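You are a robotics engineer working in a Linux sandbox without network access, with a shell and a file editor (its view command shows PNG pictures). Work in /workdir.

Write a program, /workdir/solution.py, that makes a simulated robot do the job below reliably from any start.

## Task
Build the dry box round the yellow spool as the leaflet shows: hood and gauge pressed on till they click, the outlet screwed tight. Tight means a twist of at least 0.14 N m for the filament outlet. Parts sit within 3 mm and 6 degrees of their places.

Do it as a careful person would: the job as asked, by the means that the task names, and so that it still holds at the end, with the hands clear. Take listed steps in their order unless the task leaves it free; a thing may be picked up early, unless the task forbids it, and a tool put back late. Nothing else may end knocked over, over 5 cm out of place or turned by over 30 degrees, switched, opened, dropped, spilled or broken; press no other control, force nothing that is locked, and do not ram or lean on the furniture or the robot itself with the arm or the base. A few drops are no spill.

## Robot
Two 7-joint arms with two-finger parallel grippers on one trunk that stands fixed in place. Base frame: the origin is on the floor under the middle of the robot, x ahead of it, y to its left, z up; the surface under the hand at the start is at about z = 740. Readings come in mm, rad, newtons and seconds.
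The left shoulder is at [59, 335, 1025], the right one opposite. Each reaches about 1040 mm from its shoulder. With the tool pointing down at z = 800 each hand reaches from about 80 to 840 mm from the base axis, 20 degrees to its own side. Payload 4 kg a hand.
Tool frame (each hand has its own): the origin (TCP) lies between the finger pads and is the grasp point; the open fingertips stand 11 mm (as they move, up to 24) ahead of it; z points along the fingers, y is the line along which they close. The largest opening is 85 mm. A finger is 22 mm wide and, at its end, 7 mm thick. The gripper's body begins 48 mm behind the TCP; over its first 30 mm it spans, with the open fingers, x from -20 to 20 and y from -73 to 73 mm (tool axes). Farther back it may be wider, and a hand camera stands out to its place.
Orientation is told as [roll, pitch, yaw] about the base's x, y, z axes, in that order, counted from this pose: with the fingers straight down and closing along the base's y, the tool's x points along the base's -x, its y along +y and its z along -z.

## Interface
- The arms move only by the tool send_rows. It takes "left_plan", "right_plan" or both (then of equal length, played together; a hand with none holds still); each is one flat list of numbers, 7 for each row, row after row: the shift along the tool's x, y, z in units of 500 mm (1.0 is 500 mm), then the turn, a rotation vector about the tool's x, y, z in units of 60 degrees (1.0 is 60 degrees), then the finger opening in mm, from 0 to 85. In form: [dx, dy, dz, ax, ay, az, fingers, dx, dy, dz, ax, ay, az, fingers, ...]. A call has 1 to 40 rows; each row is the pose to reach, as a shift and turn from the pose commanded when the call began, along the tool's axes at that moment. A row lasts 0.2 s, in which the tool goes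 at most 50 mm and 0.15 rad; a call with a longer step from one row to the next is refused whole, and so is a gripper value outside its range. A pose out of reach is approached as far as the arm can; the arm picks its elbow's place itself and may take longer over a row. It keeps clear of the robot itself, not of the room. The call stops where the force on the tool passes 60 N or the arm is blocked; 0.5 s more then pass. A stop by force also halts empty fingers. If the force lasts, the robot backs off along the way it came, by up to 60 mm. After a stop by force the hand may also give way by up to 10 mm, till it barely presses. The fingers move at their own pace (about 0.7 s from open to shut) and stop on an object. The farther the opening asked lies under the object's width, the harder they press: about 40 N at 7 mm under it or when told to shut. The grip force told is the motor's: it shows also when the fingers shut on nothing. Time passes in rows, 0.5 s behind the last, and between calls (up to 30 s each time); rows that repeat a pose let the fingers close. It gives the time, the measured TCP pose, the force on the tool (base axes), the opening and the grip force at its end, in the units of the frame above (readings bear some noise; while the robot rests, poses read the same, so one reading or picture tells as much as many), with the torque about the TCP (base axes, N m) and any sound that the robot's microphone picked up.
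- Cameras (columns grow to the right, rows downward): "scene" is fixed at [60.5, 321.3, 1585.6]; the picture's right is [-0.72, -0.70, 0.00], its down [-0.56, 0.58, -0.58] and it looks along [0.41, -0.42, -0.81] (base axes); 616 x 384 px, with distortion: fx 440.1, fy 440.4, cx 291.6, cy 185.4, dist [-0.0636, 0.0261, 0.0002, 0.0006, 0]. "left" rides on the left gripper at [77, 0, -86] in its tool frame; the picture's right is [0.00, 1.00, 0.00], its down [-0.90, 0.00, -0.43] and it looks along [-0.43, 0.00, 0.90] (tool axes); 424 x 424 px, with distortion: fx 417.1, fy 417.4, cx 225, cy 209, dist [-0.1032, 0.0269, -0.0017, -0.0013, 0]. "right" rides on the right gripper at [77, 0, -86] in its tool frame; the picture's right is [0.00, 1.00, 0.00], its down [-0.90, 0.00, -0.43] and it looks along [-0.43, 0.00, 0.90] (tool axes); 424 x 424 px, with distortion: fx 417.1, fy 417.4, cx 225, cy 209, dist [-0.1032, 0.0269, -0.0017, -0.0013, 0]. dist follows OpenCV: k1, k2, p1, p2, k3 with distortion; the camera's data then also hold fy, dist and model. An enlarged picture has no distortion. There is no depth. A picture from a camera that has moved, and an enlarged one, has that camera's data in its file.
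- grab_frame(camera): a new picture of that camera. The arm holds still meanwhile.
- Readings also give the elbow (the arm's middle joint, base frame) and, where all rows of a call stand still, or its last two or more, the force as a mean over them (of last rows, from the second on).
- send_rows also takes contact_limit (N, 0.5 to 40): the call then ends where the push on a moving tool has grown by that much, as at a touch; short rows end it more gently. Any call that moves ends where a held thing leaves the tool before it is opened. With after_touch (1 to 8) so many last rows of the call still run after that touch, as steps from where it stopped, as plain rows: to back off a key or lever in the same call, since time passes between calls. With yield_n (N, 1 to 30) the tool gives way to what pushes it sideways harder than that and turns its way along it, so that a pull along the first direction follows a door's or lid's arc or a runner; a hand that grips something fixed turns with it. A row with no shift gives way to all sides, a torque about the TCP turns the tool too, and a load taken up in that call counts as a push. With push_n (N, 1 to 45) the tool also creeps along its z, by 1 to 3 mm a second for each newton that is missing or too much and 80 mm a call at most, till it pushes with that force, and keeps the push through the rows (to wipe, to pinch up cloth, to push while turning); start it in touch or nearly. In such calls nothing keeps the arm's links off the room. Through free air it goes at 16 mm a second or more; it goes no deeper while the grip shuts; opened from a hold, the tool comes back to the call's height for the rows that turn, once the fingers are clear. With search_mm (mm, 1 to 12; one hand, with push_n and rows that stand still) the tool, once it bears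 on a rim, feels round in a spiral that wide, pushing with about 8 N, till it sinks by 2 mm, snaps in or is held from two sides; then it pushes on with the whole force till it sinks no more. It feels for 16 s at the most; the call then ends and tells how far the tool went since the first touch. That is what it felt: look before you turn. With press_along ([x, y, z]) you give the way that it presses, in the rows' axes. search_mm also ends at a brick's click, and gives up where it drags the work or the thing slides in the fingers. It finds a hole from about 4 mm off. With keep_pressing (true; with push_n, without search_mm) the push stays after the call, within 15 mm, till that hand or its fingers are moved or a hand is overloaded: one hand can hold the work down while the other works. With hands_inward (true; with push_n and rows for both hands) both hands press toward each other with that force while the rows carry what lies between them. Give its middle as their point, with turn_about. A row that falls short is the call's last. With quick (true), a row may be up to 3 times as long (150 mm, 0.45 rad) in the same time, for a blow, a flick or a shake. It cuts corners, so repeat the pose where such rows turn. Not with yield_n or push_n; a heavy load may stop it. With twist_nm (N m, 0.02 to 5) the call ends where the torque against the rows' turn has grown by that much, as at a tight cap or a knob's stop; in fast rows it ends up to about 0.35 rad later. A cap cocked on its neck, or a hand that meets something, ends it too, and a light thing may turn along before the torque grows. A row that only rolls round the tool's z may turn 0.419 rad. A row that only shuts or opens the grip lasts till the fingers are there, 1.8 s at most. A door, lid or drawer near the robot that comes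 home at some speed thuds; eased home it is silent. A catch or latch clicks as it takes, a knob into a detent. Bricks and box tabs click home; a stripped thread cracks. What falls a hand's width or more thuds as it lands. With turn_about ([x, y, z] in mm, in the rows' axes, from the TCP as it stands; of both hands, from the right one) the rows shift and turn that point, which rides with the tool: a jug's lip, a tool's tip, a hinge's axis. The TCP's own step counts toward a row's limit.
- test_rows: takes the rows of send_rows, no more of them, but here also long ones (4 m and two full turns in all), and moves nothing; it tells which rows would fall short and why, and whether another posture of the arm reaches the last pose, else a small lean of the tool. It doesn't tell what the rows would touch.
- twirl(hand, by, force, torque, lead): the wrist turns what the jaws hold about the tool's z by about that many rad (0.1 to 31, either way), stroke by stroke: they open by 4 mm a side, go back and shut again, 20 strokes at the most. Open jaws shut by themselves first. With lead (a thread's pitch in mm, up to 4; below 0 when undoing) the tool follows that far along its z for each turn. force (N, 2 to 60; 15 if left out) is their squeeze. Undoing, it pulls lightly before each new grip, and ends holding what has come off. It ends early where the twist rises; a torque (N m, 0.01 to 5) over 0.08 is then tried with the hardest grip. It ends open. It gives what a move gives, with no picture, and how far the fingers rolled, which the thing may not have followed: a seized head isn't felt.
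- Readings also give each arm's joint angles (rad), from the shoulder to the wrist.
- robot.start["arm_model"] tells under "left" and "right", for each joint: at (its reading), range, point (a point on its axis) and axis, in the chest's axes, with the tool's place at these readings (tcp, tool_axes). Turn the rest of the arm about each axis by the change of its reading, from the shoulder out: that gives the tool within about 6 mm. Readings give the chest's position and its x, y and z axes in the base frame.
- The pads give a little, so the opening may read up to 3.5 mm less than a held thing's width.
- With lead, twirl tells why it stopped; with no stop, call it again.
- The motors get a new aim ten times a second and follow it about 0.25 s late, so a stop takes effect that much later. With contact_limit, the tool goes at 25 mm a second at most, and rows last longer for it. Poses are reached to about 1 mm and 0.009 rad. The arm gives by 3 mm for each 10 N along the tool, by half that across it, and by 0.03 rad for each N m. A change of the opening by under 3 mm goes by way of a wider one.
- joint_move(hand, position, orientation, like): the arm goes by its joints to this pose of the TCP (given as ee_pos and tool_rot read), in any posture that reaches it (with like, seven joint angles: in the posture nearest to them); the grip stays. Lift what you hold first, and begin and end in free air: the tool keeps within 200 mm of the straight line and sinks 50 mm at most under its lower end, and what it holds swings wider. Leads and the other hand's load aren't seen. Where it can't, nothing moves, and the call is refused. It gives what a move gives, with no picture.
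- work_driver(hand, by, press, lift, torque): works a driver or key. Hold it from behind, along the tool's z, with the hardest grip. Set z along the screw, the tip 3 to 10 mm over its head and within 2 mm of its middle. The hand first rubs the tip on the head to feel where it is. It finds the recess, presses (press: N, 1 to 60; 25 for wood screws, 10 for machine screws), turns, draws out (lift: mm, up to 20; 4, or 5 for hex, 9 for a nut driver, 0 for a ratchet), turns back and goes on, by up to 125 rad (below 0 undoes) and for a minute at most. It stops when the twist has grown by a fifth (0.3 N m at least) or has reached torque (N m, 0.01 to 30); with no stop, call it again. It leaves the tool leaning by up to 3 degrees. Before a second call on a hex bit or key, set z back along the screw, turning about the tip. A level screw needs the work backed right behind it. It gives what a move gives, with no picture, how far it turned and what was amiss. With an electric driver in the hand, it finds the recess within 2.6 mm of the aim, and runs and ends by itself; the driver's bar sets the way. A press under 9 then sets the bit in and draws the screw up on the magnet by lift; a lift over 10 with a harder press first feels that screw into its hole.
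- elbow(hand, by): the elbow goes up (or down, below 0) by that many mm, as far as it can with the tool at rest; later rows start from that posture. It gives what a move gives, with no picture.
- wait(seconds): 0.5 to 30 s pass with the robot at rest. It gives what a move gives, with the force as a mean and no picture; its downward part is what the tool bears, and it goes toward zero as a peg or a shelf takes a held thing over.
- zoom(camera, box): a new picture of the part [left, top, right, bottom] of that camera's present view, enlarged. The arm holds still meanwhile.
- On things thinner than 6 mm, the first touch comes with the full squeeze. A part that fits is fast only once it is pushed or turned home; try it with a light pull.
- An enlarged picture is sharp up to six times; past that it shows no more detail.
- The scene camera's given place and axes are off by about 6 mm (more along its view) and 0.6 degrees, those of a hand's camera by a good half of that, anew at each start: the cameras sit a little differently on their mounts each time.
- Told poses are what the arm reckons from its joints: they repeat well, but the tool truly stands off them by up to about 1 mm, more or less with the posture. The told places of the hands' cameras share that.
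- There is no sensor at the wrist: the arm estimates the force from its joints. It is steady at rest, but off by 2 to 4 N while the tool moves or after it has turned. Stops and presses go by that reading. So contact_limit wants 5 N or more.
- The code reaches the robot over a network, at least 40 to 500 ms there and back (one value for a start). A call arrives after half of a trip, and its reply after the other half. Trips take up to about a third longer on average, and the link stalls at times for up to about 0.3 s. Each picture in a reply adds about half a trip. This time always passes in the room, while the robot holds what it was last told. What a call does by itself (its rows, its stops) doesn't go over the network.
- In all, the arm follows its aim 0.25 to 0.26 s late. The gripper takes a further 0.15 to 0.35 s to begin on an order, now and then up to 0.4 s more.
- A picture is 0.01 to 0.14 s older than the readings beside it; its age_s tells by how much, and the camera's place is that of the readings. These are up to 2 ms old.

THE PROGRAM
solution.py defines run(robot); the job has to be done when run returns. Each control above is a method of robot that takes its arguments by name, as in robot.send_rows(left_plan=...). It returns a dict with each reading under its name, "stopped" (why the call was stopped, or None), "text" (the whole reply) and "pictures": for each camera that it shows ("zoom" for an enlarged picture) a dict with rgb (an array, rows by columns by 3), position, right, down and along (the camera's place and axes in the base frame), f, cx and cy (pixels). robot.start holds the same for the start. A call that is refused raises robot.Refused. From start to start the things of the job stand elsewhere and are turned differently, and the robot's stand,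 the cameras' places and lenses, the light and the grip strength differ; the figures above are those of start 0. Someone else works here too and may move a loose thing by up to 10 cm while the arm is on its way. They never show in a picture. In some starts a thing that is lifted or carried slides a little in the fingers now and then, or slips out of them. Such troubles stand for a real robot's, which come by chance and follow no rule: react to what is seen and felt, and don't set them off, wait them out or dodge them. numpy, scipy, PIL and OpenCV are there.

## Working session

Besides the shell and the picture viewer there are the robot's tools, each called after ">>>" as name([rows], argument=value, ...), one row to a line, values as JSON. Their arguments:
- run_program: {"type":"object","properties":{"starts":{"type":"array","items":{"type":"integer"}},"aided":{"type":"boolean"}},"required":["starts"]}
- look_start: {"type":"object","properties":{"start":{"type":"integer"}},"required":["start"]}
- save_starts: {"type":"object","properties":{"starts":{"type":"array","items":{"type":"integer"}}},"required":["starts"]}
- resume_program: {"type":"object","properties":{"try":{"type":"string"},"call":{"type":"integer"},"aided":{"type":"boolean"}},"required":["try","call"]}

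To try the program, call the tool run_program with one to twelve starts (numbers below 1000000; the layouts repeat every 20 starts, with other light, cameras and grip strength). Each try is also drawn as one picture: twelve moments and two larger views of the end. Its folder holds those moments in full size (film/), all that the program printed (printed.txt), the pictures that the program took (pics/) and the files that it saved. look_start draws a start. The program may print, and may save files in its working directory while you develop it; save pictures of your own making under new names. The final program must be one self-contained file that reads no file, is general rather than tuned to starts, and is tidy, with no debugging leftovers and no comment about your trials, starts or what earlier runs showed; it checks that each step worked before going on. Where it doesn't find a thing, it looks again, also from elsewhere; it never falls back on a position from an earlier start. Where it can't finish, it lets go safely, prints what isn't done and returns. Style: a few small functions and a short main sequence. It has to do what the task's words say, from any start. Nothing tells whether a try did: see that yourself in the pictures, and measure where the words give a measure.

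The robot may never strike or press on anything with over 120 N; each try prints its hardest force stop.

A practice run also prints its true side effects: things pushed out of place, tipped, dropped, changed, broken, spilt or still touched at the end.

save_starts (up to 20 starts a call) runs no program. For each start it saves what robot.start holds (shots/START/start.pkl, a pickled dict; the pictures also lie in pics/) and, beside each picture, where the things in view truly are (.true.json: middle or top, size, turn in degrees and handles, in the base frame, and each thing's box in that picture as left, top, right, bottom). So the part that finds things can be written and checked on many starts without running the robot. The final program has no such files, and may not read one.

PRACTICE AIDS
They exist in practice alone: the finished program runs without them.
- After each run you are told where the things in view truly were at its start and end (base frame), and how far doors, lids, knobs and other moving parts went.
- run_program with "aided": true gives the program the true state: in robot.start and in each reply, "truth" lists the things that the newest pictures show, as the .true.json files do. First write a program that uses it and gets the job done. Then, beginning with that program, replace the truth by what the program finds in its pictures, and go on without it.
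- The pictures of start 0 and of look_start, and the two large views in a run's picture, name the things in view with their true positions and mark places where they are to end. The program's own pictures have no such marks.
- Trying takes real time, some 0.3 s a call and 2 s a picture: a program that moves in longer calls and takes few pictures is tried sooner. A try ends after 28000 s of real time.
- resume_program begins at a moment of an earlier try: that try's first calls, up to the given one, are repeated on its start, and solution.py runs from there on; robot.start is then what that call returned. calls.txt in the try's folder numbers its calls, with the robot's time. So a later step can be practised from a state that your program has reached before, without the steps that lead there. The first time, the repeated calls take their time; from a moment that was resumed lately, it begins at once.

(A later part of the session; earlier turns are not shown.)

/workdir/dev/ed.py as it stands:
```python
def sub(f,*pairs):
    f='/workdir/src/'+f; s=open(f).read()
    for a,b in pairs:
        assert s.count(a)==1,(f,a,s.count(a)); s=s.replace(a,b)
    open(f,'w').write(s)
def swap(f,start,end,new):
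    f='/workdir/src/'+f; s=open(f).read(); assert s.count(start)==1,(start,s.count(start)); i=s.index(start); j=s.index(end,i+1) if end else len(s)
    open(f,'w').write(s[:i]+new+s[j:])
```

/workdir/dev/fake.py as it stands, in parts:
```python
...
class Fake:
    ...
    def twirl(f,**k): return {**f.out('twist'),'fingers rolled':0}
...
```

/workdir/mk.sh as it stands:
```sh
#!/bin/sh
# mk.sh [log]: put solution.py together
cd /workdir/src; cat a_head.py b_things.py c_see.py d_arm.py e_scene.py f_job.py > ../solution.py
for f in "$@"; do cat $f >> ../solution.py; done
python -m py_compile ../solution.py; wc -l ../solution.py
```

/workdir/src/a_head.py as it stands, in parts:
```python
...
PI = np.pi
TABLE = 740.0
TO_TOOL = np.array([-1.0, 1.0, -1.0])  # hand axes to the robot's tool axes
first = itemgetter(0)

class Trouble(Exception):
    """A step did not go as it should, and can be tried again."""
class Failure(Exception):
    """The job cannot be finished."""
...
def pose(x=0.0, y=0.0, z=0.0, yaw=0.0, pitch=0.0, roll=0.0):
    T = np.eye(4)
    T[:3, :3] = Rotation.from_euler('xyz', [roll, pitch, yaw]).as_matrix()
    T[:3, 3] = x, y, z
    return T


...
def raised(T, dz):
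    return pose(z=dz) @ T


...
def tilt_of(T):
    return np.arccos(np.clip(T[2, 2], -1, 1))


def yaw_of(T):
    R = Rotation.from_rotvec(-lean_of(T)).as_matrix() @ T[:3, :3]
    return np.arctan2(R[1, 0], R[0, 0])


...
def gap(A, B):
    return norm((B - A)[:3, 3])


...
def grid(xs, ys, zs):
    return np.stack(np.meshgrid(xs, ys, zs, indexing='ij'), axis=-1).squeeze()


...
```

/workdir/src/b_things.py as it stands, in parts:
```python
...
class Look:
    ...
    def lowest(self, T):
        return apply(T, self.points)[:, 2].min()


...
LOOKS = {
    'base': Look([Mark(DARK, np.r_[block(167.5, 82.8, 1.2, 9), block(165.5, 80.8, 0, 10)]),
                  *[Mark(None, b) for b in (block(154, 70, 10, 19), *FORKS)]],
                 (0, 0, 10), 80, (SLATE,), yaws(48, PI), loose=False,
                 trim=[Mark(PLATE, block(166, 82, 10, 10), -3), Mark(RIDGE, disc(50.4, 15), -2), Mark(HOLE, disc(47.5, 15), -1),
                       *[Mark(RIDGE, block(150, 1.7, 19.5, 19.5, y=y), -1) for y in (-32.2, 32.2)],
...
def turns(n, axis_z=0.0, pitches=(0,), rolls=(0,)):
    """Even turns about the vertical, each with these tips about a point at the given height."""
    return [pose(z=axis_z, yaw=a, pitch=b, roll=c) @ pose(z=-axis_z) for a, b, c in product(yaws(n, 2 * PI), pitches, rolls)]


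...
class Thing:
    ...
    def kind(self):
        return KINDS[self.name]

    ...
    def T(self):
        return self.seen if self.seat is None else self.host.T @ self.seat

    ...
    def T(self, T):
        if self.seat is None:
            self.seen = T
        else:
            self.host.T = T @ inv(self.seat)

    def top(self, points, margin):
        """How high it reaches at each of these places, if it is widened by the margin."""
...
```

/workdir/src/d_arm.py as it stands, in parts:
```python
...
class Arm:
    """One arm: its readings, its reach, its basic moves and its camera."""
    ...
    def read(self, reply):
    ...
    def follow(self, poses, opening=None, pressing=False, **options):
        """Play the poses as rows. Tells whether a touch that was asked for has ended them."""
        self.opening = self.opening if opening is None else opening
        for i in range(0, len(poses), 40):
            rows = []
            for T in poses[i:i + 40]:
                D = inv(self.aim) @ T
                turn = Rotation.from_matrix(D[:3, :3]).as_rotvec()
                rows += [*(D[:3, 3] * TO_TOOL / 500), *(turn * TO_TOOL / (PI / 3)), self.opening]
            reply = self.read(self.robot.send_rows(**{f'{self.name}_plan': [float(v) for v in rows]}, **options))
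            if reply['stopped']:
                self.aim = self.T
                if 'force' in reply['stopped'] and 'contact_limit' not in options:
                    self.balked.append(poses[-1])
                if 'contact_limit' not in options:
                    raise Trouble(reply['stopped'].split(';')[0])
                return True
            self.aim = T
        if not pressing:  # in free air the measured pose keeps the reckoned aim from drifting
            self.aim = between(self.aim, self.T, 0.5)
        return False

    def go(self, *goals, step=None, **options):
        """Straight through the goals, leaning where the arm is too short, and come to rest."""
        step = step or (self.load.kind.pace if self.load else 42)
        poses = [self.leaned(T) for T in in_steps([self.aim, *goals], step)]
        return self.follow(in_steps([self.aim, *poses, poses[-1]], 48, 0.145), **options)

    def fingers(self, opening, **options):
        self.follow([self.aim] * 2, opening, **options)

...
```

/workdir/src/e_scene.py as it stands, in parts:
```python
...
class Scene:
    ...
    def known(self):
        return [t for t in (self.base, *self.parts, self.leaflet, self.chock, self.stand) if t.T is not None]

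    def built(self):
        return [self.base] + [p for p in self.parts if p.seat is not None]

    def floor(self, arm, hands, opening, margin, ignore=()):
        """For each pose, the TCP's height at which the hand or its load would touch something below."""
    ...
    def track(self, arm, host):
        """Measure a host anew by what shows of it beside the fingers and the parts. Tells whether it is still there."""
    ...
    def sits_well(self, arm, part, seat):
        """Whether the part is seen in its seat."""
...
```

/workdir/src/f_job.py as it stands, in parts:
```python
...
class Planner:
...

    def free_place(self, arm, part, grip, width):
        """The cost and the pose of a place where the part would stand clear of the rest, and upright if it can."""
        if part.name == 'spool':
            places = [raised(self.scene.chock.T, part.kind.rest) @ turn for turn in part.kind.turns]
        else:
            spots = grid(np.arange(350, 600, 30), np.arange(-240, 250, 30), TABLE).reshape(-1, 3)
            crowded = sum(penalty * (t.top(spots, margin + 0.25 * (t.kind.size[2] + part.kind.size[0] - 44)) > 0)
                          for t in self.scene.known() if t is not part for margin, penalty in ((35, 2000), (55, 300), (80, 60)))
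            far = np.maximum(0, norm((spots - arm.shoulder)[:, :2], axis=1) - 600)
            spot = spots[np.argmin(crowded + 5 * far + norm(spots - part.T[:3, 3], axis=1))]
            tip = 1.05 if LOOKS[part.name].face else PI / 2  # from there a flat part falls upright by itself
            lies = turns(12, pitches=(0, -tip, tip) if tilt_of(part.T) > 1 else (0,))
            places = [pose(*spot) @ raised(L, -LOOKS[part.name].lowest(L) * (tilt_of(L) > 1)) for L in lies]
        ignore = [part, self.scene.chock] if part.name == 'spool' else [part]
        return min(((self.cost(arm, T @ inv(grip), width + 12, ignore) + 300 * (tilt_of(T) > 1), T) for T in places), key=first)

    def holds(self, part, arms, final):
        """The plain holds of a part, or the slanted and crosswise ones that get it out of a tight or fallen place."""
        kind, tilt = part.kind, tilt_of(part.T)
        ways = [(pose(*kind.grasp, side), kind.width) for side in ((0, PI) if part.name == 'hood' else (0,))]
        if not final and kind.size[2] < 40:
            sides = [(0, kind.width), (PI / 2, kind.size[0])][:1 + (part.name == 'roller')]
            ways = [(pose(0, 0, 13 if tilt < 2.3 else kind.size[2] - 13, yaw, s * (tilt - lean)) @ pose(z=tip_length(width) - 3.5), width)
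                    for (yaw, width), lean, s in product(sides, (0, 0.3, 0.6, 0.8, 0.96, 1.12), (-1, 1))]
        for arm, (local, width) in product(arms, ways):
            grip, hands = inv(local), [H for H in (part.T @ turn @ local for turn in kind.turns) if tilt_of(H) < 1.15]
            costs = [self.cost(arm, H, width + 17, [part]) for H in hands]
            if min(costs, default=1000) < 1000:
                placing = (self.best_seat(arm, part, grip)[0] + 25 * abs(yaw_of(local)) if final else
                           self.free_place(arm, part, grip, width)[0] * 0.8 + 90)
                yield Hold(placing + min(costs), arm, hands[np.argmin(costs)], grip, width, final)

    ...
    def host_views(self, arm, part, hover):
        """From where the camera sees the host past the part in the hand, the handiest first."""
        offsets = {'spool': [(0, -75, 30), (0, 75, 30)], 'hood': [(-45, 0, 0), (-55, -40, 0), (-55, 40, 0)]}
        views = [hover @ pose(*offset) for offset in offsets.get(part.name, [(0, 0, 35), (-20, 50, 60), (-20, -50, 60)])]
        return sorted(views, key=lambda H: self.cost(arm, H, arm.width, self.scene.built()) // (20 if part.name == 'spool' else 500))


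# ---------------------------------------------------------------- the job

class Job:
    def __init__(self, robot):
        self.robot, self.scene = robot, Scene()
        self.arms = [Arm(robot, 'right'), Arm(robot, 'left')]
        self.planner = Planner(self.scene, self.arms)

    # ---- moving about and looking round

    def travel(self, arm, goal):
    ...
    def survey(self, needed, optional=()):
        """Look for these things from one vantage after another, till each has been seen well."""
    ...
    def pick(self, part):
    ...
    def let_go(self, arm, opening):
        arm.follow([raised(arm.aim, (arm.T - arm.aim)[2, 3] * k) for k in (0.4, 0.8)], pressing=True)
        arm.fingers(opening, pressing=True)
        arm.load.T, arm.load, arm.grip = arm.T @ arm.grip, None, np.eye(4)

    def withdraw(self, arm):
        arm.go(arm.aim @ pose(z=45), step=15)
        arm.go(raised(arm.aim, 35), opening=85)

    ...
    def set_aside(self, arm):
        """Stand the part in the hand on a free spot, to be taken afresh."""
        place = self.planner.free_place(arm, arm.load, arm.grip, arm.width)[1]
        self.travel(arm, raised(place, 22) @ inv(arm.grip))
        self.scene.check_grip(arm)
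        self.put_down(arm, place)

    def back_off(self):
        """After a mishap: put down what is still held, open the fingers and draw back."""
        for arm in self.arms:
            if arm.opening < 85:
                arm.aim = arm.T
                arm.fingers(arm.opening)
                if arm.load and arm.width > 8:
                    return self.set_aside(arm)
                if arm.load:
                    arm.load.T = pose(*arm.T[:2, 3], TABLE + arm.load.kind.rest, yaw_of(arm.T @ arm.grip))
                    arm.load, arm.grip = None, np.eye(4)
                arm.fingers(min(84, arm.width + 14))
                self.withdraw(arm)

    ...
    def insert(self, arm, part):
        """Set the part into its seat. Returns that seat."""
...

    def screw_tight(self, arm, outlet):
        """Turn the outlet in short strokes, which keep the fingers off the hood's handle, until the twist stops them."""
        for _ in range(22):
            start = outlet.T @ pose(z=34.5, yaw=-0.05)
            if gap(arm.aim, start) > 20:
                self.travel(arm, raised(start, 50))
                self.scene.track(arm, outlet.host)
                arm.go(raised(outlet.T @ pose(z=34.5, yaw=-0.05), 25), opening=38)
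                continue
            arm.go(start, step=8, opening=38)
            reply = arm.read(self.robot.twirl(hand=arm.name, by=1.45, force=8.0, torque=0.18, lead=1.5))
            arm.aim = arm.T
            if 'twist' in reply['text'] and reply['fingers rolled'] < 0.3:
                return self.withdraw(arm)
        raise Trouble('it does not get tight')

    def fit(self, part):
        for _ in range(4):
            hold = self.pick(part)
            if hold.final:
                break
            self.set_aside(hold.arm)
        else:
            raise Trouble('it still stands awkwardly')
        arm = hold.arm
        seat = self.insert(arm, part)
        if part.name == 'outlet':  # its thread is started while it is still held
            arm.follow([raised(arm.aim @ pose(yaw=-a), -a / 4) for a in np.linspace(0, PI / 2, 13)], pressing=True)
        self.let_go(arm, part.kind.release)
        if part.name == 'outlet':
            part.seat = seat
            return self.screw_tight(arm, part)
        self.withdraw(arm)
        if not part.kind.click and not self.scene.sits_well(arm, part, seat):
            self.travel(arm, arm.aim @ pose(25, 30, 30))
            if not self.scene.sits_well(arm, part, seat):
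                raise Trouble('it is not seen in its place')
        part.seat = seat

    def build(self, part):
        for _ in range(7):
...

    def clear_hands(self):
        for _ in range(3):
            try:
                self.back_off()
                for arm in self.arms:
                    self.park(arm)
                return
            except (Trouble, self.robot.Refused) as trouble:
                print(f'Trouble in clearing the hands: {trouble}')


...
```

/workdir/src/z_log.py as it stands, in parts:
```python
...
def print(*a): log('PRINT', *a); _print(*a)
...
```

```bash
cd /workdir; awk '$1>=256' runs/038_start21/joints.txt | cut -c1-150; grep -h "LOWER outlet" runs/038_start*/log.txt | cut -c1-100; for s in 15 16 8 21 24 27 30 31 32 33 34; do echo -n "$s: "; grep -o "rolled: [0-9.]*" runs/038_start$s/log.txt | cut -d' ' -f2 | tr '\n' ' '; echo; done
```

```text
256 send_ l [441  50 961] [0.0, 0.0, 2.17] q [0.41, 0.49, -0.33, 1.53, 0.17, 1.15, 0.2] w 38.4 F [-5.1, -1.6, -0.3]
257 twirl l [440  51 961] [-0.01, 0.0, 0.71] q [0.19, 0.55, -0.69, 1.53, 0.37, 1.18, 1.48] w 38.4 F [-1.6, -1.1, -0.1]
258 send_ l [440  50 961] [-0.0, 0.0, 2.16] q [0.42, 0.48, -0.33, 1.53, 0.17, 1.15, 0.2] w 38.4 F [-2.9, -1.3, 0.6]
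259 twirl l [440  51 961] [-0.0, -0.0, 0.72] q [0.21, 0.55, -0.68, 1.53, 0.37, 1.19, 1.47] w 38.0 F [-0.7, 1.7, -0.1]
260 send_ l [440  49 961] [0.0, -0.0, 2.16] q [0.43, 0.49, -0.32, 1.53, 0.16, 1.15, 0.2] w 38.0 F [-4.1, -0.8, 0.6]
261 twirl l [440  50 961] [0.0, 0.0, 0.71] q [0.21, 0.55, -0.67, 1.52, 0.36, 1.19, 1.48] w 38.4 F [-1.7, -1.3, 0.0]
262 send_ l [440  50 961] [0.0, -0.0, 2.16] q [0.43, 0.48, -0.31, 1.53, 0.16, 1.15, 0.21] w 38.4 F [-4.9, -0.9, -0.3]
263 twirl l [440  50 961] [0.0, -0.0, 0.71] q [0.21, 0.55, -0.67, 1.52, 0.36, 1.19, 1.49] w 38.4 F [-2.4, -0.3, 0.1]
264 send_ l [441  49 962] [0.0, -0.0, 2.17] q [0.43, 0.48, -0.31, 1.53, 0.15, 1.16, 0.21] w 38.4 F [-5.8, -1.3, -1.9]
265 twirl l [440  50 962] [-0.0, 0.01, 0.71] q [0.21, 0.55, -0.67, 1.53, 0.35, 1.19, 1.5] w 38.4 F [-1.9, 0.2, -0.8]
266 send_ l [440  50 961] [-0.0, -0.0, 2.17] q [0.44, 0.48, -0.3, 1.53, 0.16, 1.15, 0.2] w 38.4 F [-5.0, -1.1, 0.5]
267 twirl l [440  51 961] [0.0, -0.0, 0.71] q [0.22, 0.55, -0.66, 1.52, 0.36, 1.19, 1.48] w 38.4 F [-1.0, -0.8, -1.0]
268 send_ l [440  50 962] [0.0, -0.0, 2.17] q [0.44, 0.48, -0.3, 1.53, 0.15, 1.15, 0.21] w 38.4 F [-4.8, -1.8, 1.8]
269 twirl l [440  51 961] [0.0, 0.0, 0.72] q [0.22, 0.55, -0.65, 1.52, 0.35, 1.19, 1.49] w 38.4 F [-3.3, -1.3, -0.9]
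270 send_ l [441  50 962] [-0.0, 0.0, 2.16] q [0.44, 0.48, -0.3, 1.53, 0.15, 1.15, 0.22] w 38.4 F [-4.1, 0.9, 0.6]
271 twirl l [439  51 962] [0.0, 0.0, 0.71] q [0.22, 0.55, -0.65, 1.53, 0.35, 1.19, 1.5] w 38.4 F [-1.6, 0.6, -1.1]
272 send_ l [441  49 961] [-0.0, -0.0, 2.16] q [0.44, 0.48, -0.29, 1.53, 0.15, 1.15, 0.22] w 38.4 F [-5.9, -0.8, 1.3]
273 twirl l [441  51 961] [0.0, -0.0, 0.84] q [0.24, 0.54, -0.62, 1.53, 0.33, 1.18, 1.39] w 38.4 F [-1.9, 0.0, -1.5]
274 send_ l [441  50 962] [0.0, -0.0, 2.16] q [0.44, 0.48, -0.29, 1.53, 0.15, 1.15, 0.22] w 38.4 F [-4.2, -1.3, 1.7]
275 twirl l [442  51 962] [-0.0, -0.0, 1.9] q [0.4, 0.49, -0.35, 1.53, 0.18, 1.16, 0.46] w 38.4 F [-3.3, -1.3, -0.4]
276 send_ l [ 442   51 1007] [-0.0, -0.0, 1.9] q [0.4, 0.45, -0.36, 1.44, 0.16, 1.28, 0.47] w 38.4 F [-2.8, -1.3, -0.8]
277 send_ l [ 442   51 1042] [-0.0, -0.0, 1.9] q [0.4, 0.43, -0.36, 1.35, 0.16, 1.39, 0.48] w 85.1 F [-3.3, 0.2, 0.6]
278 send_ l [ 381  521 1099] [-0.0, 0.0, 1.6] q [-0.52, 0.14, 0.02, 1.53, -0.01, 1.47, 2.09] w 85.1 F [-4.0, -1.3, -0.1]
 237  417.4   LOWER outlet True proud 0.3 F 6.49 lag [0.2 0.  4.5] stretch 505
 265  466.8   LOWER outlet True proud 0.2 F 5.98 lag [-0.   0.6  3. ] stretch 669
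 288  443.8   LOWER outlet True proud -0.5 F 8.03 lag [-0.3 -0.2  3.6] stretch 572
 246  447.7   LOWER outlet True proud 0.5 F 7.69 lag [0.5 0.7 3.1] stretch 532
 245  381.6   LOWER outlet True proud -0.4 F 10.3 lag [-0.3  0.3  4.8] stretch 580
 275  492.0   LOWER outlet True proud 0.6 F 7.56 lag [0.6 0.2 3.1] stretch 534
 307  540.1   LOWER outlet True proud -0.3 F 3.83 lag [ 0.4 -0.5  2.4] stretch 620
 243  382.0   LOWER outlet True proud -0.3 F 7.65 lag [-0.5 -0.1  3.8] stretch 495
 245  517.6   LOWER outlet True proud -0.1 F 4.62 lag [-0.4  0.5  3.8] stretch 547
 245  390.8   LOWER outlet True proud 0.6 F 4.42 lag [ 0.4 -0.   2.1] stretch 474
 279  445.5   LOWER outlet True proud 1.0 F 6.34 lag [ 0.4 -0.2  2. ] stretch 630
 308  486.3   LOWER outlet True proud 0.2 F 7.73 lag [-0.2  0.5  5.8] stretch 615
 242  413.8   LOWER outlet True proud 0.1 F 4.1 lag [ 0.6 -0.5  3.1] stretch 590
 290  516.1   LOWER outlet True proud -0.5 F 8.64 lag [-0.2 -0.4  3.8] stretch 613
 244  412.3   LOWER outlet True proud -1.1 F 5.65 lag [-0.1  0.3  3. ] stretch 635
15: 1.449 1.449 1.449 1.449 1.449 1.449 1.449 1.449 1.449 1.449 1.449 1.047 0.0 
16: 1.449 1.449 1.449 1.449 1.449 1.449 1.449 1.449 1.449 1.449 1.449 1.047 0.017 
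8: 1.449 1.449 1.449 1.449 1.449 1.449 1.449 1.449 1.449 1.449 1.449 1.047 0.035 
21: 1.449 1.449 1.449 1.449 1.449 1.449 1.449 1.449 1.449 1.449 1.449 1.065 0.035 
24: 1.449 1.449 1.449 1.449 1.449 1.449 1.449 1.449 1.449 1.449 1.449 1.047 0.017 
27: 1.449 1.449 1.449 1.449 1.449 1.449 1.449 1.449 1.449 1.449 1.449 1.065 0.0 
30: 1.449 1.449 1.449 1.449 1.449 1.449 1.449 1.449 1.449 1.449 1.449 1.047 0.035 
31: 1.449 1.449 1.449 1.449 1.449 1.449 1.449 1.449 1.449 1.449 1.449 1.065 0.035 
32: 1.449 1.449 1.449 1.449 1.449 1.449 1.449 1.449 1.449 1.449 1.449 1.065 0.0 
33: 1.449 1.449 1.449 1.449 1.449 1.449 1.449 1.449 1.449 1.449 1.449 1.449 0.035 
34: 1.449 1.449 1.449 1.449 1.449 1.449 1.449 1.449 1.449 1.449 1.449 1.047 0.035 
```

```bash
cd /workdir; cat > src/z_twist.py <<'E'


def run(robot):
    np.set_printoptions(suppress=True, precision=3)
    arm = Arm(robot, 'left'); arm.opening = 38; start = arm.T.copy()
    def truth():
        o = robot.grab_frame(camera='scene'); return [(t['name'][-5:], np.round(t['centre'], 1).tolist(), t['yaw']) for t in o['truth'] if t['name'] in ('dry box hood', 'filament outlet')]
    def rd(tag):
        o = arm.read(robot.wait(seconds=0.5)); print(tag, 'yaw %.3f z %.1f' % (yaw_of(arm.T), arm.T[2, 3]), 'F', o.get('left_mean force'), 'M', o['left_wrist_torque'], arm.heard)
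    print(truth())
    for _ in range(2):
        o = arm.read(robot.twirl(hand='left', by=1.45, force=8.0, torque=0.06, lead=1.5)); arm.aim = arm.T
        print([l for l in o['text'].split('\n') if not l.startswith(('left_', 'right_', 'chest'))], yaw_of(arm.T), truth())
        arm.go(start, step=8, opening=38)
    rd('open')
    arm.fingers(0); rd('shut')
    arm.follow([raised(arm.aim, -k) for k in (1.5, 3, 4.5, 4.5)], pressing=True); rd('pressed')
    for k in range(10):
        arm.follow([arm.aim @ pose(yaw=-a) for a in (0.015, 0.03, 0.03)], pressing=True); rd(k)
        if k % 3 == 2: print(truth())
    arm.fingers(38, pressing=True); rd('open'); print(truth())
E
./mk.sh z_twist.py
```

```text
1234 ../solution.py
```

>>> resume_program(try="038_start21", call=272, aided=true)

```text
start 21: the program ran to its end; ended at 649 s after 38 calls; force stops 0; side effects: none; picture: runs/039_start21/film.png
truly, at the start (base frame, mm): dry box base middle [433.0, -3.0, 760.0], turned -98.0 degrees; spool roller middle [348.0, 153.0, 753.0], turned -79.0 degrees; spool roller middle [352.0, 285.0, 753.0], turned -95.0 degrees; desiccant pod middle [432.0, -282.0, 749.0], turned -86.0 degrees; small filament spool middle [590.0, 192.0, 817.0], turned -13.0 degrees; dry box hood middle [551.0, -147.0, 840.0], turned 93.0 degrees; humidity gauge middle [345.0, -260.0, 749.0], turned -96.0 degrees; filament outlet middle [335.0, 48.0, 754.0], turned 71.0 degrees; spool chock middle [590.0, 192.0, 753.0], turned -13.0 degrees; dry box leaflet middle [813.0, -94.0, 873.0], turned -93.0 degrees; outlet stand middle [325.0, -30.0, 747.0], turned -90.0 degrees; red motor lead middle [449.0, -450.0, 743.0]; red plug middle [325.0, -424.0, 746.0], turned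 90.0 degrees
truly, at the end (base frame, mm): dry box base middle [432.0, -2.0, 760.0], turned -99.0 degrees; small filament spool middle [432.0, -2.0, 842.0], turned -99.0 degrees; dry box hood middle [432.0, -2.0, 850.0], turned 81.0 degrees; outlet stand middle [325.0, -30.0, 747.0], turned -90.0 degrees; spool chock middle [590.0, 192.0, 753.0], turned -13.0 degrees; red plug middle [325.0, -476.0, 746.0], turned 90.0 degrees; green plug middle [361.0, -619.0, 746.0], turned 0.0 degrees; red plug middle [325.0, -424.0, 746.0], turned 90.0 degrees; red motor lead middle [449.0, -450.0, 743.0]; green plug middle [309.0, -619.0, 746.0], turned 0.0 degrees; stepper driver unit middle [460.0, -715.0, 757.0], turned -90.0 degrees; dry box leaflet middle [813.0, -94.0, 873.0], turned -93.0 degrees; green motor lead middle [335.0, -744.0, 743.0]; motor test rig middle [560.0, -715.0, 776.0], turned -90.0 degrees
[(' hood', [432.0, -2.0, 850.0], 82.0)]
['time: 595.6', 'fingers rolled: 0.733', 'strokes: 2', 'stopped: the twist at the wrist rose to the torque asked for'] 1.9739949999879167 [(' hood', [432.0, -2.0, 850.0], 81.0)]
['time: 608.7', 'fingers rolled: 0.017', 'strokes: 2', 'stopped: the twist at the wrist rose to the torque asked for'] 2.141 [(' hood', [432.0, -1.0, 850.0], 81.0)]
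open yaw 2.164 z 961.3 F [-2.56, -0.87, 0.71] M [0.06, -0.45, -0.37] []
shut yaw 2.166 z 961.6 F [-1.59, -0.59, 1.41] M [0.36, -0.61, -0.29] []
pressed yaw 2.166 z 961.5 F [-4.06, 1.1, 10.24] M [0.24, -0.58, -0.27] []
0 yaw 2.142 z 961.5 F [-5.21, 0.48, 9.68] M [0.36, -0.81, -0.15] []
1 yaw 2.112 z 961.5 F [-4.48, -0.23, 9.26] M [0.53, -0.71, -0.25] []
2 yaw 2.082 z 961.5 F [-4.56, 1.97, 10.53] M [0.31, -0.77, -0.24] []
[(' hood', [432.0, -2.0, 850.0], 81.0)]
3 yaw 2.047 z 961.5 F [-5.43, -0.1, 10.28] M [0.34, -0.97, -0.28] []
4 yaw 2.023 z 961.5 F [-7.23, 0.45, 10.02] M [0.33, -1.13, -0.22] []
5 yaw 1.988 z 961.4 F [-5.54, -0.08, 7.91] M [0.36, -0.91, -0.09] []
[(' hood', [432.0, -2.0, 850.0], 81.0)]
6 yaw 1.964 z 961.4 F [-5.92, -0.05, 9.14] M [0.3, -0.98, -0.09] []
7 yaw 1.932 z 961.4 F [-4.97, 1.54, 7.49] M [0.08, -0.88, -0.09] []
8 yaw 1.903 z 961.3 F [-5.06, -0.41, 9.97] M [0.19, -1.03, -0.08] []
[(' hood', [432.0, -2.0, 850.0], 81.0)]
9 yaw 1.873 z 961.2 F [-5.19, 0.61, 10.31] M [0.11, -1.07, -0.09] []
open yaw 1.875 z 961.3 F [-4.53, -1.09, 1.27] M [0.06, -0.74, -0.29] []
[(' hood', [432.0, -2.0, 850.0], 81.0)]
```

```bash
cd /workdir; cat > src/z_twist.py <<'E'


def run(robot):
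    np.set_printoptions(suppress=True, precision=3)
    arm = Arm(robot, 'left'); arm.opening = 38; start = arm.T.copy()
    def truth():
        o = robot.grab_frame(camera='left'); return [(t['name'][-5:], round(t['centre'][2], 1), t['yaw']) for t in o['truth'] if t['name'] in ('dry box hood', 'filament outlet')]
    def rd(tag):
        M = [arm.read(robot.wait(seconds=0.5))['left_wrist_torque'][2] for _ in range(5)]; print(tag, 'yaw %.3f' % yaw_of(arm.T), 'F', arm.lift_force, 'M', M, round(np.mean(M), 3), arm.heard, truth())
    print(truth())
    o = arm.read(robot.twirl(hand='left', by=1.45, force=8.0, torque=0.06, lead=1.5)); arm.aim = arm.T
    arm.go(start, step=8, opening=38)
    rd('open')
    arm.fingers(0)
    arm.follow([raised(arm.aim, -k) for k in (2, 4, 6, 6)], pressing=True); rd('pressed')
    for k in range(14):
        arm.follow([arm.aim @ pose(yaw=-a) for a in (0.025, 0.05, 0.05)], pressing=True); rd(k)
    arm.fingers(38, pressing=True); rd('open')
E
./mk.sh z_twist.py
```

```text
1231 ../solution.py
```

>>> resume_program(try="038_start21", call=272, aided=true)

```text
start 21: the program ran to its end; ended at 738 s after 122 calls; force stops 0; side effects: none; picture: runs/040_start21/film.png
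truly, at the start (base frame, mm): dry box base middle [433.0, -3.0, 760.0], turned -98.0 degrees; spool roller middle [348.0, 153.0, 753.0], turned -79.0 degrees; spool roller middle [352.0, 285.0, 753.0], turned -95.0 degrees; desiccant pod middle [432.0, -282.0, 749.0], turned -86.0 degrees; small filament spool middle [590.0, 192.0, 817.0], turned -13.0 degrees; dry box hood middle [551.0, -147.0, 840.0], turned 93.0 degrees; humidity gauge middle [345.0, -260.0, 749.0], turned -96.0 degrees; filament outlet middle [335.0, 48.0, 754.0], turned 71.0 degrees; spool chock middle [590.0, 192.0, 753.0], turned -13.0 degrees; dry box leaflet middle [813.0, -94.0, 873.0], turned -93.0 degrees; outlet stand middle [325.0, -30.0, 747.0], turned -90.0 degrees; red motor lead middle [449.0, -450.0, 743.0]; red plug middle [325.0, -424.0, 746.0], turned 90.0 degrees
truly, at the end (base frame, mm): dry box base middle [432.0, -2.0, 760.0], turned -100.0 degrees; spool roller middle [425.0, -44.0, 774.0], turned 80.0 degrees; small filament spool middle [432.0, -3.0, 841.0], turned -100.0 degrees; dry box hood middle [432.0, -2.0, 850.0], turned 80.0 degrees; humidity gauge middle [423.0, -51.0, 931.0], turned -76.0 degrees; filament outlet middle [441.0, 51.0, 936.0], turned 180.0 degrees; outlet stand middle [325.0, -30.0, 747.0], turned -90.0 degrees; spool chock middle [590.0, 192.0, 753.0], turned -13.0 degrees; red plug middle [325.0, -476.0, 746.0], turned 90.0 degrees; green plug middle [361.0, -619.0, 746.0], turned 0.0 degrees; red plug middle [325.0, -424.0, 746.0], turned 90.0 degrees; red motor lead middle [449.0, -450.0, 743.0]; green plug middle [309.0, -619.0, 746.0], turned 0.0 degrees; stepper driver unit middle [460.0, -715.0, 757.0], turned -90.0 degrees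; dry box leaflet middle [813.0, -94.0, 873.0], turned -93.0 degrees; green motor lead middle [335.0, -744.0, 743.0]
[(' hood', 850.0, 82.0), ('utlet', 937.0, -105.0)]
open yaw 2.161 F 1.78 M [-0.24, -0.23, -0.24, -0.25, -0.23] -0.238 [] [(' hood', 850.0, 81.0), ('utlet', 936.0, -157.0)]
pressed yaw 2.161 F 12.02 M [-0.26, -0.28, -0.26, -0.26, -0.26] -0.264 [] [(' hood', 850.0, 81.0), ('utlet', 936.0, -157.0)]
0 yaw 2.112 F 11.86 M [-0.18, -0.18, -0.18, -0.17, -0.2] -0.182 [] [(' hood', 850.0, 81.0), ('utlet', 936.0, -160.0)]
1 yaw 2.064 F 12.49 M [-0.13, -0.14, -0.14, -0.16, -0.16] -0.146 [] [(' hood', 850.0, 81.0), ('utlet', 936.0, -163.0)]
2 yaw 2.014 F 10.25 M [-0.07, -0.09, -0.09, -0.1, -0.12] -0.094 [] [(' hood', 850.0, 81.0), ('utlet', 936.0, -166.0)]
3 yaw 1.962 F 10.79 M [-0.02, -0.04, -0.05, -0.06, -0.07] -0.048 [] [(' hood', 850.0, 81.0), ('utlet', 936.0, -168.0)]
4 yaw 1.915 F 11.42 M [-0.11, -0.11, -0.11, -0.12, -0.13] -0.116 [] [(' hood', 850.0, 81.0), ('utlet', 936.0, -171.0)]
5 yaw 1.866 F 10.8 M [0.06, 0.06, 0.05, 0.05, 0.06] 0.056 [] [(' hood', 850.0, 81.0), ('utlet', 936.0, -174.0)]
6 yaw 1.815 F 10.04 M [0.15, 0.13, 0.11, 0.09, 0.08] 0.112 [] [(' hood', 850.0, 81.0), ('utlet', 936.0, -176.0)]
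7 yaw 1.765 F 11.56 M [0.11, 0.11, 0.1, 0.08, 0.07] 0.094 [] [(' hood', 850.0, 81.0), ('utlet', 936.0, -179.0)]
8 yaw 1.719 F 12.45 M [0.38, 0.35, 0.24, 0.11, 0.11] 0.238 [] [(' hood', 850.0, 81.0), ('utlet', 936.0, -179.0)]
9 yaw 1.674 F 11.54 M [0.3, 0.29, 0.25, 0.23, 0.2] 0.254 [] [(' hood', 850.0, 80.0), ('utlet', 936.0, -179.0)]
10 yaw 1.620 F 12.22 M [0.23, 0.2, 0.18, 0.15, 0.11] 0.174 [] [(' hood', 850.0, 80.0), ('utlet', 936.0, -180.0)]
11 yaw 1.569 F 9.79 M [0.24, 0.21, 0.2, 0.18, 0.13] 0.192 [] [(' hood', 850.0, 80.0), ('utlet', 936.0, -180.0)]
12 yaw 1.513 F 7.77 M [0.01, -0.01, -0.06, -0.05, -0.07] -0.036 ['pop'] [(' hood', 850.0, 80.0), ('utlet', 936.0, 180.0)]
13 yaw 1.465 F 8.67 M [-0.09, -0.15, -0.15, -0.16, -0.18] -0.146 ['pop'] [(' hood', 850.0, 80.0), ('utlet', 936.0, 180.0)]
open yaw 1.465 F 0.86 M [-0.35, -0.38, -0.37, -0.35, -0.36] -0.362 ['pop'] [(' hood', 850.0, 80.0), ('utlet', 936.0, 180.0)]
```

```bash
cd /workdir/dev; python - <<'E'
from ed import *
sub('e_scene.py',("        if arm.load:\n            length","        if arm.load and arm.load not in ignore:\n            length"))
swap('f_job.py',"    def free_place(","    def holds(",'''    def free_spots(self, arm, part):
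        """A few spots on the table that are clear of the rest and near the part, the best first."""
        spots = grid(np.arange(350, 600, 30), np.arange(-240, 250, 30), TABLE).reshape(-1, 3)
        cost = sum(penalty * (t.top(spots, margin + 0.25 * (t.kind.size[2] + part.kind.size[0] - 44)) > 0)
                   for t in self.scene.known() if t is not part for margin, penalty in ((35, 2000), (55, 300), (80, 60)))
        cost = cost + 5 * np.maximum(0, norm((spots - arm.shoulder)[:, :2], axis=1) - 600) + norm(spots - part.T[:3, 3], axis=1)
        for _ in range(3):
            spot = spots[np.argmin(cost)]
            yield spot
            cost += 200 * (norm(spots - spot, axis=1) < 90)

    def free_place(self, arm, part, grip, width):
        """The cost and the pose of a place where the part would stand clear of the rest, and upright if it can."""
        if part.name == 'spool':
            chock = raised(self.scene.chock.T, part.kind.rest)
            return min(((self.cost(arm, chock @ turn @ inv(grip), width + 12, [part, self.scene.chock]), chock @ turn)
                        for turn in part.kind.turns), key=first)
        tip, options = 1.05 if LOOKS[part.name].face else PI / 2, []  # from there a flat part falls upright by itself
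        for spot in self.free_spots(arm, part):
            for L in turns(12, pitches=(0, -tip, tip) if tilt_of(part.T) > 1 else (0,)):
                T = pose(*spot) @ raised(L, -LOOKS[part.name].lowest(L) * (tilt_of(L) > 1))
                options.append((self.cost(arm, T @ inv(grip), width + 12, [part]) + 300 * (tilt_of(T) > 1), T))
            if min(options, key=first)[0] < 600:
                break
        return min(options, key=first)

''')
swap('f_job.py',"        views = [hover @ pose(*offset)","\n\n# ---------------------------------------------------------------- the job",'''        views = [hover @ pose(*offset) for offset in offsets.get(part.name, [(0, 0, 35), (-20, 50, 60), (-20, -50, 60)])]
        lifts = [max(0, z + 10 - H[2, 3]) for H, z in zip(views, self.scene.floor(arm, views, arm.width, 15))]
        options = [(self.cost(arm, raised(H, dz), arm.width, self.scene.built()) + dz, raised(H, dz)) for H, dz in zip(views, lifts)]
        return [H for _, H in sorted(options, key=lambda option: option[0] // (20 if part.name == 'spool' else 500))]
''')
swap('f_job.py',"    def screw_tight(","    def clear_hands(",'''    def screw_tight(self, arm, outlet):
        """Run the outlet in by short strokes, which keep the fingers off the hood's handle, then tighten it."""
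        start = pose(z=34.5, yaw=-0.05)
        if gap(arm.aim, outlet.T @ start) > 20:
            self.travel(arm, raised(outlet.T @ start, 60))
            if not self.scene.track(arm, outlet.host):
                self.survey([outlet.host])
                raise Trouble('the box has been moved')
            arm.go(raised(outlet.T @ start, 25), opening=38)
        for _ in range(22):
            arm.go(outlet.T @ start, step=8, opening=38)
            reply = arm.read(self.robot.twirl(hand=arm.name, by=1.45, force=8.0, torque=0.06, lead=1.5))
            arm.aim = arm.T
            if 'twist' in reply['text'] and self.tighten(arm, outlet.T @ start):
                return self.withdraw(arm)
        outlet.seat = None
        raise Trouble('it does not get tight')

    def tighten(self, arm, start):
        """Turn slowly with a firm grip, pressing down so that the box stays put. Tells whether the twist was reached."""
        arm.go(start, step=8, opening=38)
        arm.fingers(0)
        arm.follow([raised(arm.aim, -dz) for dz in (2, 4, 6, 6)], pressing=True)
        tight = arm.follow([arm.aim @ pose(yaw=-a) for a in np.arange(0.02, 0.6, 0.02)], pressing=True, twist_nm=TIGHT)
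        arm.fingers(38, pressing=True)
        return tight

    def fit(self, part):
        """Take the part and set it into its seat."""
        for _ in range(4):
            hold = self.pick(part)
            if hold.final:
                break
            self.set_aside(hold.arm)
        else:
            raise Trouble('it still stands awkwardly')
        arm = hold.arm
        seat = self.insert(arm, part)
        if part.name == 'outlet':  # its thread is started while it is still held
            arm.follow([raised(arm.aim @ pose(yaw=-a), -a / 4) for a in np.linspace(0, PI / 2, 13)], pressing=True)
        self.let_go(arm, part.kind.release)
        if part.name != 'outlet':
            self.withdraw(arm)
            if not part.kind.click and not self.scene.sits_well(arm, part, seat):
                self.travel(arm, arm.aim @ pose(25, 30, 30))
                if not self.scene.sits_well(arm, part, seat):
                    raise Trouble('it is not seen in its place')
        part.seat, self.fitter = seat, arm

    def build(self, part):
        for _ in range(7):
            try:
                self.back_off()
                if part.seat is None:
                    self.fit(part)
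                return part.name == 'outlet' and self.screw_tight(self.fitter, part)
            except (Trouble, self.robot.Refused) as trouble:
                print(f'Trouble with the {part.name}: {trouble}')
        raise Failure(f'the {part.name} could not be fitted')

''')
sub('f_job.py',("        self.planner = Planner(self.scene, self.arms)\n","        self.planner = Planner(self.scene, self.arms)\n        self.fitter = None  # the arm that fitted the last part\n"))
sub('a_head.py',("TABLE = 740.0\n","TABLE = 740.0\nTIGHT = 0.2  # N m: the twist that the outlet is given, well above the 0.14 asked for\n"))
sub('d_arm.py',("""                if 'force' in reply['stopped'] and 'contact_limit' not in options:
                    self.balked.append(poses[-1])
                if 'contact_limit' not in options:
                    raise Trouble(reply['stopped'].split(';')[0])
                return True
""","""                if 'contact_limit' in options and 'left the tool' not in reply['stopped'] or 'twist_nm' in options and 'twist' in reply['stopped']:
                    return True
                if 'force' in reply['stopped']:
                    self.balked.append(poses[-1])
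                raise Trouble(reply['stopped'].split(';')[0])
"""))
E
cd ..; cat > src/z_twist.py <<'E'


def run(robot):
    np.set_printoptions(suppress=True, precision=3)
    job = Job(robot); arm = job.arms[1]; arm.opening = 38; start = arm.T.copy()
    def truth():
        o = robot.grab_frame(camera='left'); return [(t['name'][-5:], round(t['centre'][2], 1), t['yaw']) for t in o['truth'] if t['name'] in ('dry box hood', 'filament outlet')]
    o = arm.read(robot.twirl(hand='left', by=1.45, force=8.0, torque=0.06, lead=1.5)); arm.aim = arm.T
    print(truth())
    read = arm.read
    def rd(o):
        print(o['stopped'], o['left_tool_rot'], o['left_wrist_torque'][2], o['left_contact_force']); return read(o)
    arm.read = rd
    print(job.tighten(arm, start), truth())
    print(job.tighten(arm, start), truth())
E
./mk.sh z_twist.py
```

```text
1253 ../solution.py
```

>>> resume_program(try="038_start21", call=272, aided=true)

```text
start 21: the program crashed; ended at 604 s after 6 calls; force stops 0; side effects: db outlet is still touched; picture: runs/041_start21/film.png
truly, at the start (base frame, mm): dry box base middle [433.0, -3.0, 760.0], turned -98.0 degrees; spool roller middle [348.0, 153.0, 753.0], turned -79.0 degrees; spool roller middle [352.0, 285.0, 753.0], turned -95.0 degrees; desiccant pod middle [432.0, -282.0, 749.0], turned -86.0 degrees; small filament spool middle [590.0, 192.0, 817.0], turned -13.0 degrees; dry box hood middle [551.0, -147.0, 840.0], turned 93.0 degrees; humidity gauge middle [345.0, -260.0, 749.0], turned -96.0 degrees; filament outlet middle [335.0, 48.0, 754.0], turned 71.0 degrees; spool chock middle [590.0, 192.0, 753.0], turned -13.0 degrees; dry box leaflet middle [813.0, -94.0, 873.0], turned -93.0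 degrees; outlet stand middle [325.0, -30.0, 747.0], turned -90.0 degrees; red motor lead middle [449.0, -450.0, 743.0]; red plug middle [325.0, -424.0, 746.0], turned 90.0 degrees
truly, at the end (base frame, mm): dry box base middle [432.0, -2.0, 760.0], turned -99.0 degrees; spool roller middle [438.0, 40.0, 774.0], turned -99.0 degrees; spool roller middle [426.0, -44.0, 774.0], turned 81.0 degrees; desiccant pod middle [432.0, -1.0, 759.0], turned 44.0 degrees; small filament spool middle [432.0, -2.0, 842.0], turned -99.0 degrees; dry box hood middle [432.0, -2.0, 850.0], turned 81.0 degrees; humidity gauge middle [424.0, -51.0, 931.0], turned -74.0 degrees; filament outlet middle [440.0, 52.0, 936.0], turned -165.0 degrees; outlet stand middle [325.0, -30.0, 747.0], turned -90.0 degrees; spool chock middle [590.0, 192.0, 753.0], turned -13.0 degrees; red plug middle [325.0, -476.0, 746.0], turned 90.0 degrees; green plug middle [361.0, -619.0, 746.0], turned 0.0 degrees; red plug middle [325.0, -424.0, 746.0], turned 90.0 degrees; red motor lead middle [449.0, -450.0, 743.0]; green plug middle [309.0, -619.0, 746.0], turned 0.0 degrees; stepper driver unit middle [460.0, -715.0, 757.0], turned -90.0 degrees
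[(' hood', 850.0, 81.0), ('utlet', 936.0, -158.0)]
None [0.0, 0.0, 2.162] -0.32 [-4.3, -1.7, 0.6]
None [-0.002, 0.0, 2.162] -0.32 [-3.3, -1.3, 0.8]
None [-0.002, 0.0, 2.162] -0.35 [-4.5, 2.2, 12.1]
stopped in row 8 (left hand): the torque grew by the amount asked; the commanded pose is now the measured one [0.0, 0.002, 2.028] 0.1 [1.4, 3.3, -1.0]
Traceback (most recent call last):
  File "solution.py", line 1252, in run
    print(job.tighten(arm, start), truth())
          ~~~~~~~~~~~^^^^^^^^^^^^
  File "solution.py", line 1179, in tighten
    tight = arm.follow([arm.aim @ pose(yaw=-a) for a in np.arange(0.02, 0.6, 0.02)], pressing=True, twist_nm=TIGHT)
  File "solution.py", line 653, in follow
    raise Trouble(reply['stopped'].split(';')[0])
<run_path>.Trouble: stopped in row 8 (left hand): the torque grew by the amount asked
```

```bash
cd /workdir/dev; python - <<'E'
from ed import *
sub('d_arm.py',("""                if 'contact_limit' in options and 'left the tool' not in reply['stopped'] or 'twist_nm' in options and 'twist' in reply['stopped']:
""","""                if 'grew' in reply['stopped']:
"""))
sub('a_head.py',("TIGHT = 0.2 ","TIGHT = 0.25 "))
E
cd ..; grep -h "stopped in" runs/03*/log.txt | sed 's/.*hand): //' | cut -c1-50 | sort | uniq -c; grep -rh "stopped in" runs/0[012]*/printed.txt | sed 's/.*hand): //' | cut -c1-60 | sort | uniq -c | sort -rn | head; sed -i "s/    print(job.tighten(arm, start), truth())$/    print(job.tighten(arm, start), truth()); print(job.tighten(arm, start), truth())/; s/        print(o\['stopped'\]/        o['stopped'] and print(o['stopped'][:20]/; s/; return read(o)/\n        return read(o)/" src/z_twist.py; ./mk.sh z_twist.py
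```

```text
      2 the force on the tool passed its limit at 102 N (t
      2 the force on the tool passed its limit at 60 N (th
      4 the force on the tool passed its limit at 63 N (th
      4 the force on the tool passed its limit at 64 N (th
      2 the force on the tool passed its limit at 65 N (th
      2 the force on the tool passed its limit at 67 N (th
      2 the force on the tool passed its limit at 68 N (th
     13 the held thing left the tool
     13 the held thing left the tool; the commanded pose i
      9 the force on the tool changed by as much as was asked; the c
      2 the held thing left the tool; the commanded pose is now the 
      2 the held thing left the tool
      1 the force on the tool passed its limit at 60 N (the readings
      1 the arm was blocked; the commanded pose is now the measured 
1254 ../solution.py
```

>>> resume_program(try="038_start21", call=272, aided=true)

```text
start 21: the program ran to its end; ended at 632 s after 26 calls; force stops 0; side effects: none; picture: runs/042_start21/film.png
truly, at the start (base frame, mm): dry box base middle [433.0, -3.0, 760.0], turned -98.0 degrees; spool roller middle [348.0, 153.0, 753.0], turned -79.0 degrees; spool roller middle [352.0, 285.0, 753.0], turned -95.0 degrees; desiccant pod middle [432.0, -282.0, 749.0], turned -86.0 degrees; small filament spool middle [590.0, 192.0, 817.0], turned -13.0 degrees; dry box hood middle [551.0, -147.0, 840.0], turned 93.0 degrees; humidity gauge middle [345.0, -260.0, 749.0], turned -96.0 degrees; filament outlet middle [335.0, 48.0, 754.0], turned 71.0 degrees; spool chock middle [590.0, 192.0, 753.0], turned -13.0 degrees; dry box leaflet middle [813.0, -94.0, 873.0], turned -93.0 degrees; outlet stand middle [325.0, -30.0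, 747.0], turned -90.0 degrees; red motor lead middle [449.0, -450.0, 743.0]; red plug middle [325.0, -424.0, 746.0], turned 90.0 degrees
truly, at the end (base frame, mm): dry box base middle [432.0, -2.0, 760.0], turned -99.0 degrees; spool roller middle [438.0, 40.0, 774.0], turned -99.0 degrees; spool roller middle [426.0, -44.0, 774.0], turned 81.0 degrees; small filament spool middle [432.0, -2.0, 842.0], turned -99.0 degrees; dry box hood middle [432.0, -2.0, 850.0], turned 81.0 degrees; humidity gauge middle [424.0, -51.0, 931.0], turned -74.0 degrees; filament outlet middle [440.0, 52.0, 936.0], turned -176.0 degrees; outlet stand middle [325.0, -30.0, 747.0], turned -90.0 degrees; spool chock middle [590.0, 192.0, 753.0], turned -13.0 degrees; red plug middle [325.0, -476.0, 746.0], turned 90.0 degrees; green plug middle [361.0, -619.0, 746.0], turned 0.0 degrees; red plug middle [325.0, -424.0, 746.0], turned 90.0 degrees; red motor lead middle [449.0, -450.0, 743.0]; green plug middle [309.0, -619.0, 746.0], turned 0.0 degrees; stepper driver unit middle [460.0, -715.0, 757.0], turned -90.0 degrees; dry box leaflet middle [813.0, -94.0, 873.0], turned -93.0 degrees
[(' hood', 850.0, 81.0), ('utlet', 936.0, -158.0)]
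stopped in row 8 (le [0.0, 0.002, 2.018] 0.12 [1.0, 2.9, -0.8]
True [(' hood', 850.0, 81.0), ('utlet', 936.0, -166.0)]
stopped in row 6 (le [-0.002, -0.002, 2.075] -0.1 [0.9, 0.0, 1.2]
True [(' hood', 850.0, 81.0), ('utlet', 936.0, -170.0)]
stopped in row 3 (le [-0.002, 0.0, 2.15] -0.27 [2.4, -0.8, 0.6]
True [(' hood', 850.0, 81.0), ('utlet', 936.0, -171.0)]
stopped in row 6 (le [-0.002, 0.0, 2.075] -0.02 [-2.3, 0.5, -1.8]
True [(' hood', 850.0, 81.0), ('utlet', 936.0, -176.0)]
```

```bash
cd /workdir; sed -i "s/if 'grew' in reply/if 'asked' in reply/" src/d_arm.py; cat > src/z_twist.py <<'E'


def run(robot):
    np.set_printoptions(suppress=True, precision=3)
    job = Job(robot); arm = job.arms[1]; arm.opening = 38; start = arm.T.copy()
    def truth():
        o = robot.grab_frame(camera='left'); return [(t['name'][-5:], round(t['centre'][2], 1), t['yaw']) for t in o['truth'] if t['name'] in ('dry box hood', 'filament outlet')]
    for by, torque in [(0.4, 0.06), (0.1, 0.06), (0.1, 0.06), (0.1, 0.06), (0.1, 0.06), (0.1, 0.06), (0.1, 0.08), (0.1, 0.12), (0.1, 0.14), (0.1, 0.18), (0.1, 0.18), (0.1, 0.18), (0.1, 0.18)]:
        o = arm.read(robot.twirl(hand='left', by=by, force=8.0, torque=torque, lead=1.5)); arm.aim = arm.T
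        print(by, torque, [l[:22] for l in o['text'].split('\n') if not l.startswith(('left_', 'right_', 'chest'))], round(yaw_of(start) - yaw_of(arm.T), 3), truth())
        arm.go(start, step=8, opening=38)
E
./mk.sh z_twist.py
```

```text
1249 ../solution.py
```

>>> resume_program(try="038_start21", call=272, aided=true)

```text
start 21: the program ran to its end; ended at 724 s after 39 calls; force stops 0; side effects: none; picture: runs/043_start21/film.png
truly, at the start (base frame, mm): dry box base middle [433.0, -3.0, 760.0], turned -98.0 degrees; spool roller middle [348.0, 153.0, 753.0], turned -79.0 degrees; spool roller middle [352.0, 285.0, 753.0], turned -95.0 degrees; desiccant pod middle [432.0, -282.0, 749.0], turned -86.0 degrees; small filament spool middle [590.0, 192.0, 817.0], turned -13.0 degrees; dry box hood middle [551.0, -147.0, 840.0], turned 93.0 degrees; humidity gauge middle [345.0, -260.0, 749.0], turned -96.0 degrees; filament outlet middle [335.0, 48.0, 754.0], turned 71.0 degrees; spool chock middle [590.0, 192.0, 753.0], turned -13.0 degrees; dry box leaflet middle [813.0, -94.0, 873.0], turned -93.0 degrees; outlet stand middle [325.0, -30.0, 747.0], turned -90.0 degrees; red motor lead middle [449.0, -450.0, 743.0]; red plug middle [325.0, -424.0, 746.0], turned 90.0 degrees
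truly, at the end (base frame, mm): dry box base middle [427.0, -1.0, 760.0], turned -105.0 degrees; spool roller middle [438.0, 40.0, 774.0], turned -105.0 degrees; spool roller middle [417.0, -42.0, 774.0], turned 75.0 degrees; small filament spool middle [427.0, -1.0, 842.0], turned -105.0 degrees; dry box hood middle [427.0, -1.0, 850.0], turned 75.0 degrees; humidity gauge middle [414.0, -49.0, 931.0], turned -80.0 degrees; filament outlet middle [440.0, 51.0, 936.0], turned 178.0 degrees; spool chock middle [590.0, 192.0, 753.0], turned -13.0 degrees; red plug middle [325.0, -476.0, 746.0], turned 90.0 degrees; green plug middle [361.0, -619.0, 746.0], turned 0.0 degrees; red plug middle [325.0, -424.0, 746.0], turned 90.0 degrees; red motor lead middle [449.0, -450.0, 743.0]; green plug middle [309.0, -619.0, 746.0], turned 0.0 degrees; stepper driver unit middle [460.0, -715.0, 757.0], turned -90.0 degrees; dry box leaflet middle [813.0, -94.0, 873.0], turned -93.0 degrees; green motor lead middle [335.0, -744.0, 743.0]
0.4 0.06 ['time: 587.2', 'fingers rolled: 0.401', 'strokes: 1'] 0.399 [(' hood', 850.0, 82.0), ('utlet', 937.0, -128.0)]
0.1 0.06 ['time: 594.5', 'fingers rolled: 0.105', 'strokes: 1'] 0.093 [(' hood', 850.0, 82.0), ('utlet', 937.0, -134.0)]
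0.1 0.06 ['time: 601.4', 'fingers rolled: 0.105', 'strokes: 1'] 0.103 [(' hood', 850.0, 82.0), ('utlet', 937.0, -140.0)]
0.1 0.06 ['time: 608.1', 'fingers rolled: 0.105', 'strokes: 1'] 0.1 [(' hood', 850.0, 82.0), ('utlet', 937.0, -146.0)]
0.1 0.06 ['time: 614.8', 'fingers rolled: 0.105', 'strokes: 1'] 0.098 [(' hood', 850.0, 82.0), ('utlet', 937.0, -152.0)]
0.1 0.06 ['time: 628.0', 'fingers rolled: 0.0', 'strokes: 2', 'stopped: the twist at '] 0.082 [(' hood', 850.0, 82.0), ('utlet', 936.0, -157.0)]
0.1 0.08 ['time: 641.6', 'fingers rolled: 0.0', 'strokes: 2', 'stopped: the twist at '] 0.039 [(' hood', 850.0, 82.0), ('utlet', 936.0, -161.0)]
0.1 0.12 ['time: 655.4', 'fingers rolled: 0.0', 'strokes: 2', 'stopped: the twist at '] 0.097 [(' hood', 850.0, 82.0), ('utlet', 936.0, -168.0)]
0.1 0.14 ['time: 668.9', 'fingers rolled: 0.0', 'strokes: 2', 'stopped: the twist at '] 0.018 [(' hood', 850.0, 82.0), ('utlet', 936.0, -171.0)]
0.1 0.18 ['time: 682.1', 'fingers rolled: 0.0', 'strokes: 2', 'stopped: the twist at '] 0.016 [(' hood', 850.0, 82.0), ('utlet', 936.0, -173.0)]
0.1 0.18 ['time: 695.7', 'fingers rolled: 0.0', 'strokes: 2', 'stopped: the twist at '] 0.03 [(' hood', 850.0, 81.0), ('utlet', 936.0, -176.0)]
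0.1 0.18 ['time: 708.7', 'fingers rolled: 0.0', 'strokes: 2', 'stopped: the twist at '] 0.042 [(' hood', 850.0, 79.0), ('utlet', 936.0, -179.0)]
0.1 0.18 ['time: 722.6', 'fingers rolled: 0.0', 'strokes: 2', 'stopped: the twist at '] 0.034 [(' hood', 850.0, 75.0), ('utlet', 936.0, 178.0)]
```

```bash
cd /workdir; sed -i "s/    for by, torque in .*/    for by, torque in [(1.45, 0.06)] + [(0.1, 0.2)] * 5:/; s/l\[:22\]/l[:60]/" src/z_twist.py; ./mk.sh z_twist.py
```

```text
1249 ../solution.py
```

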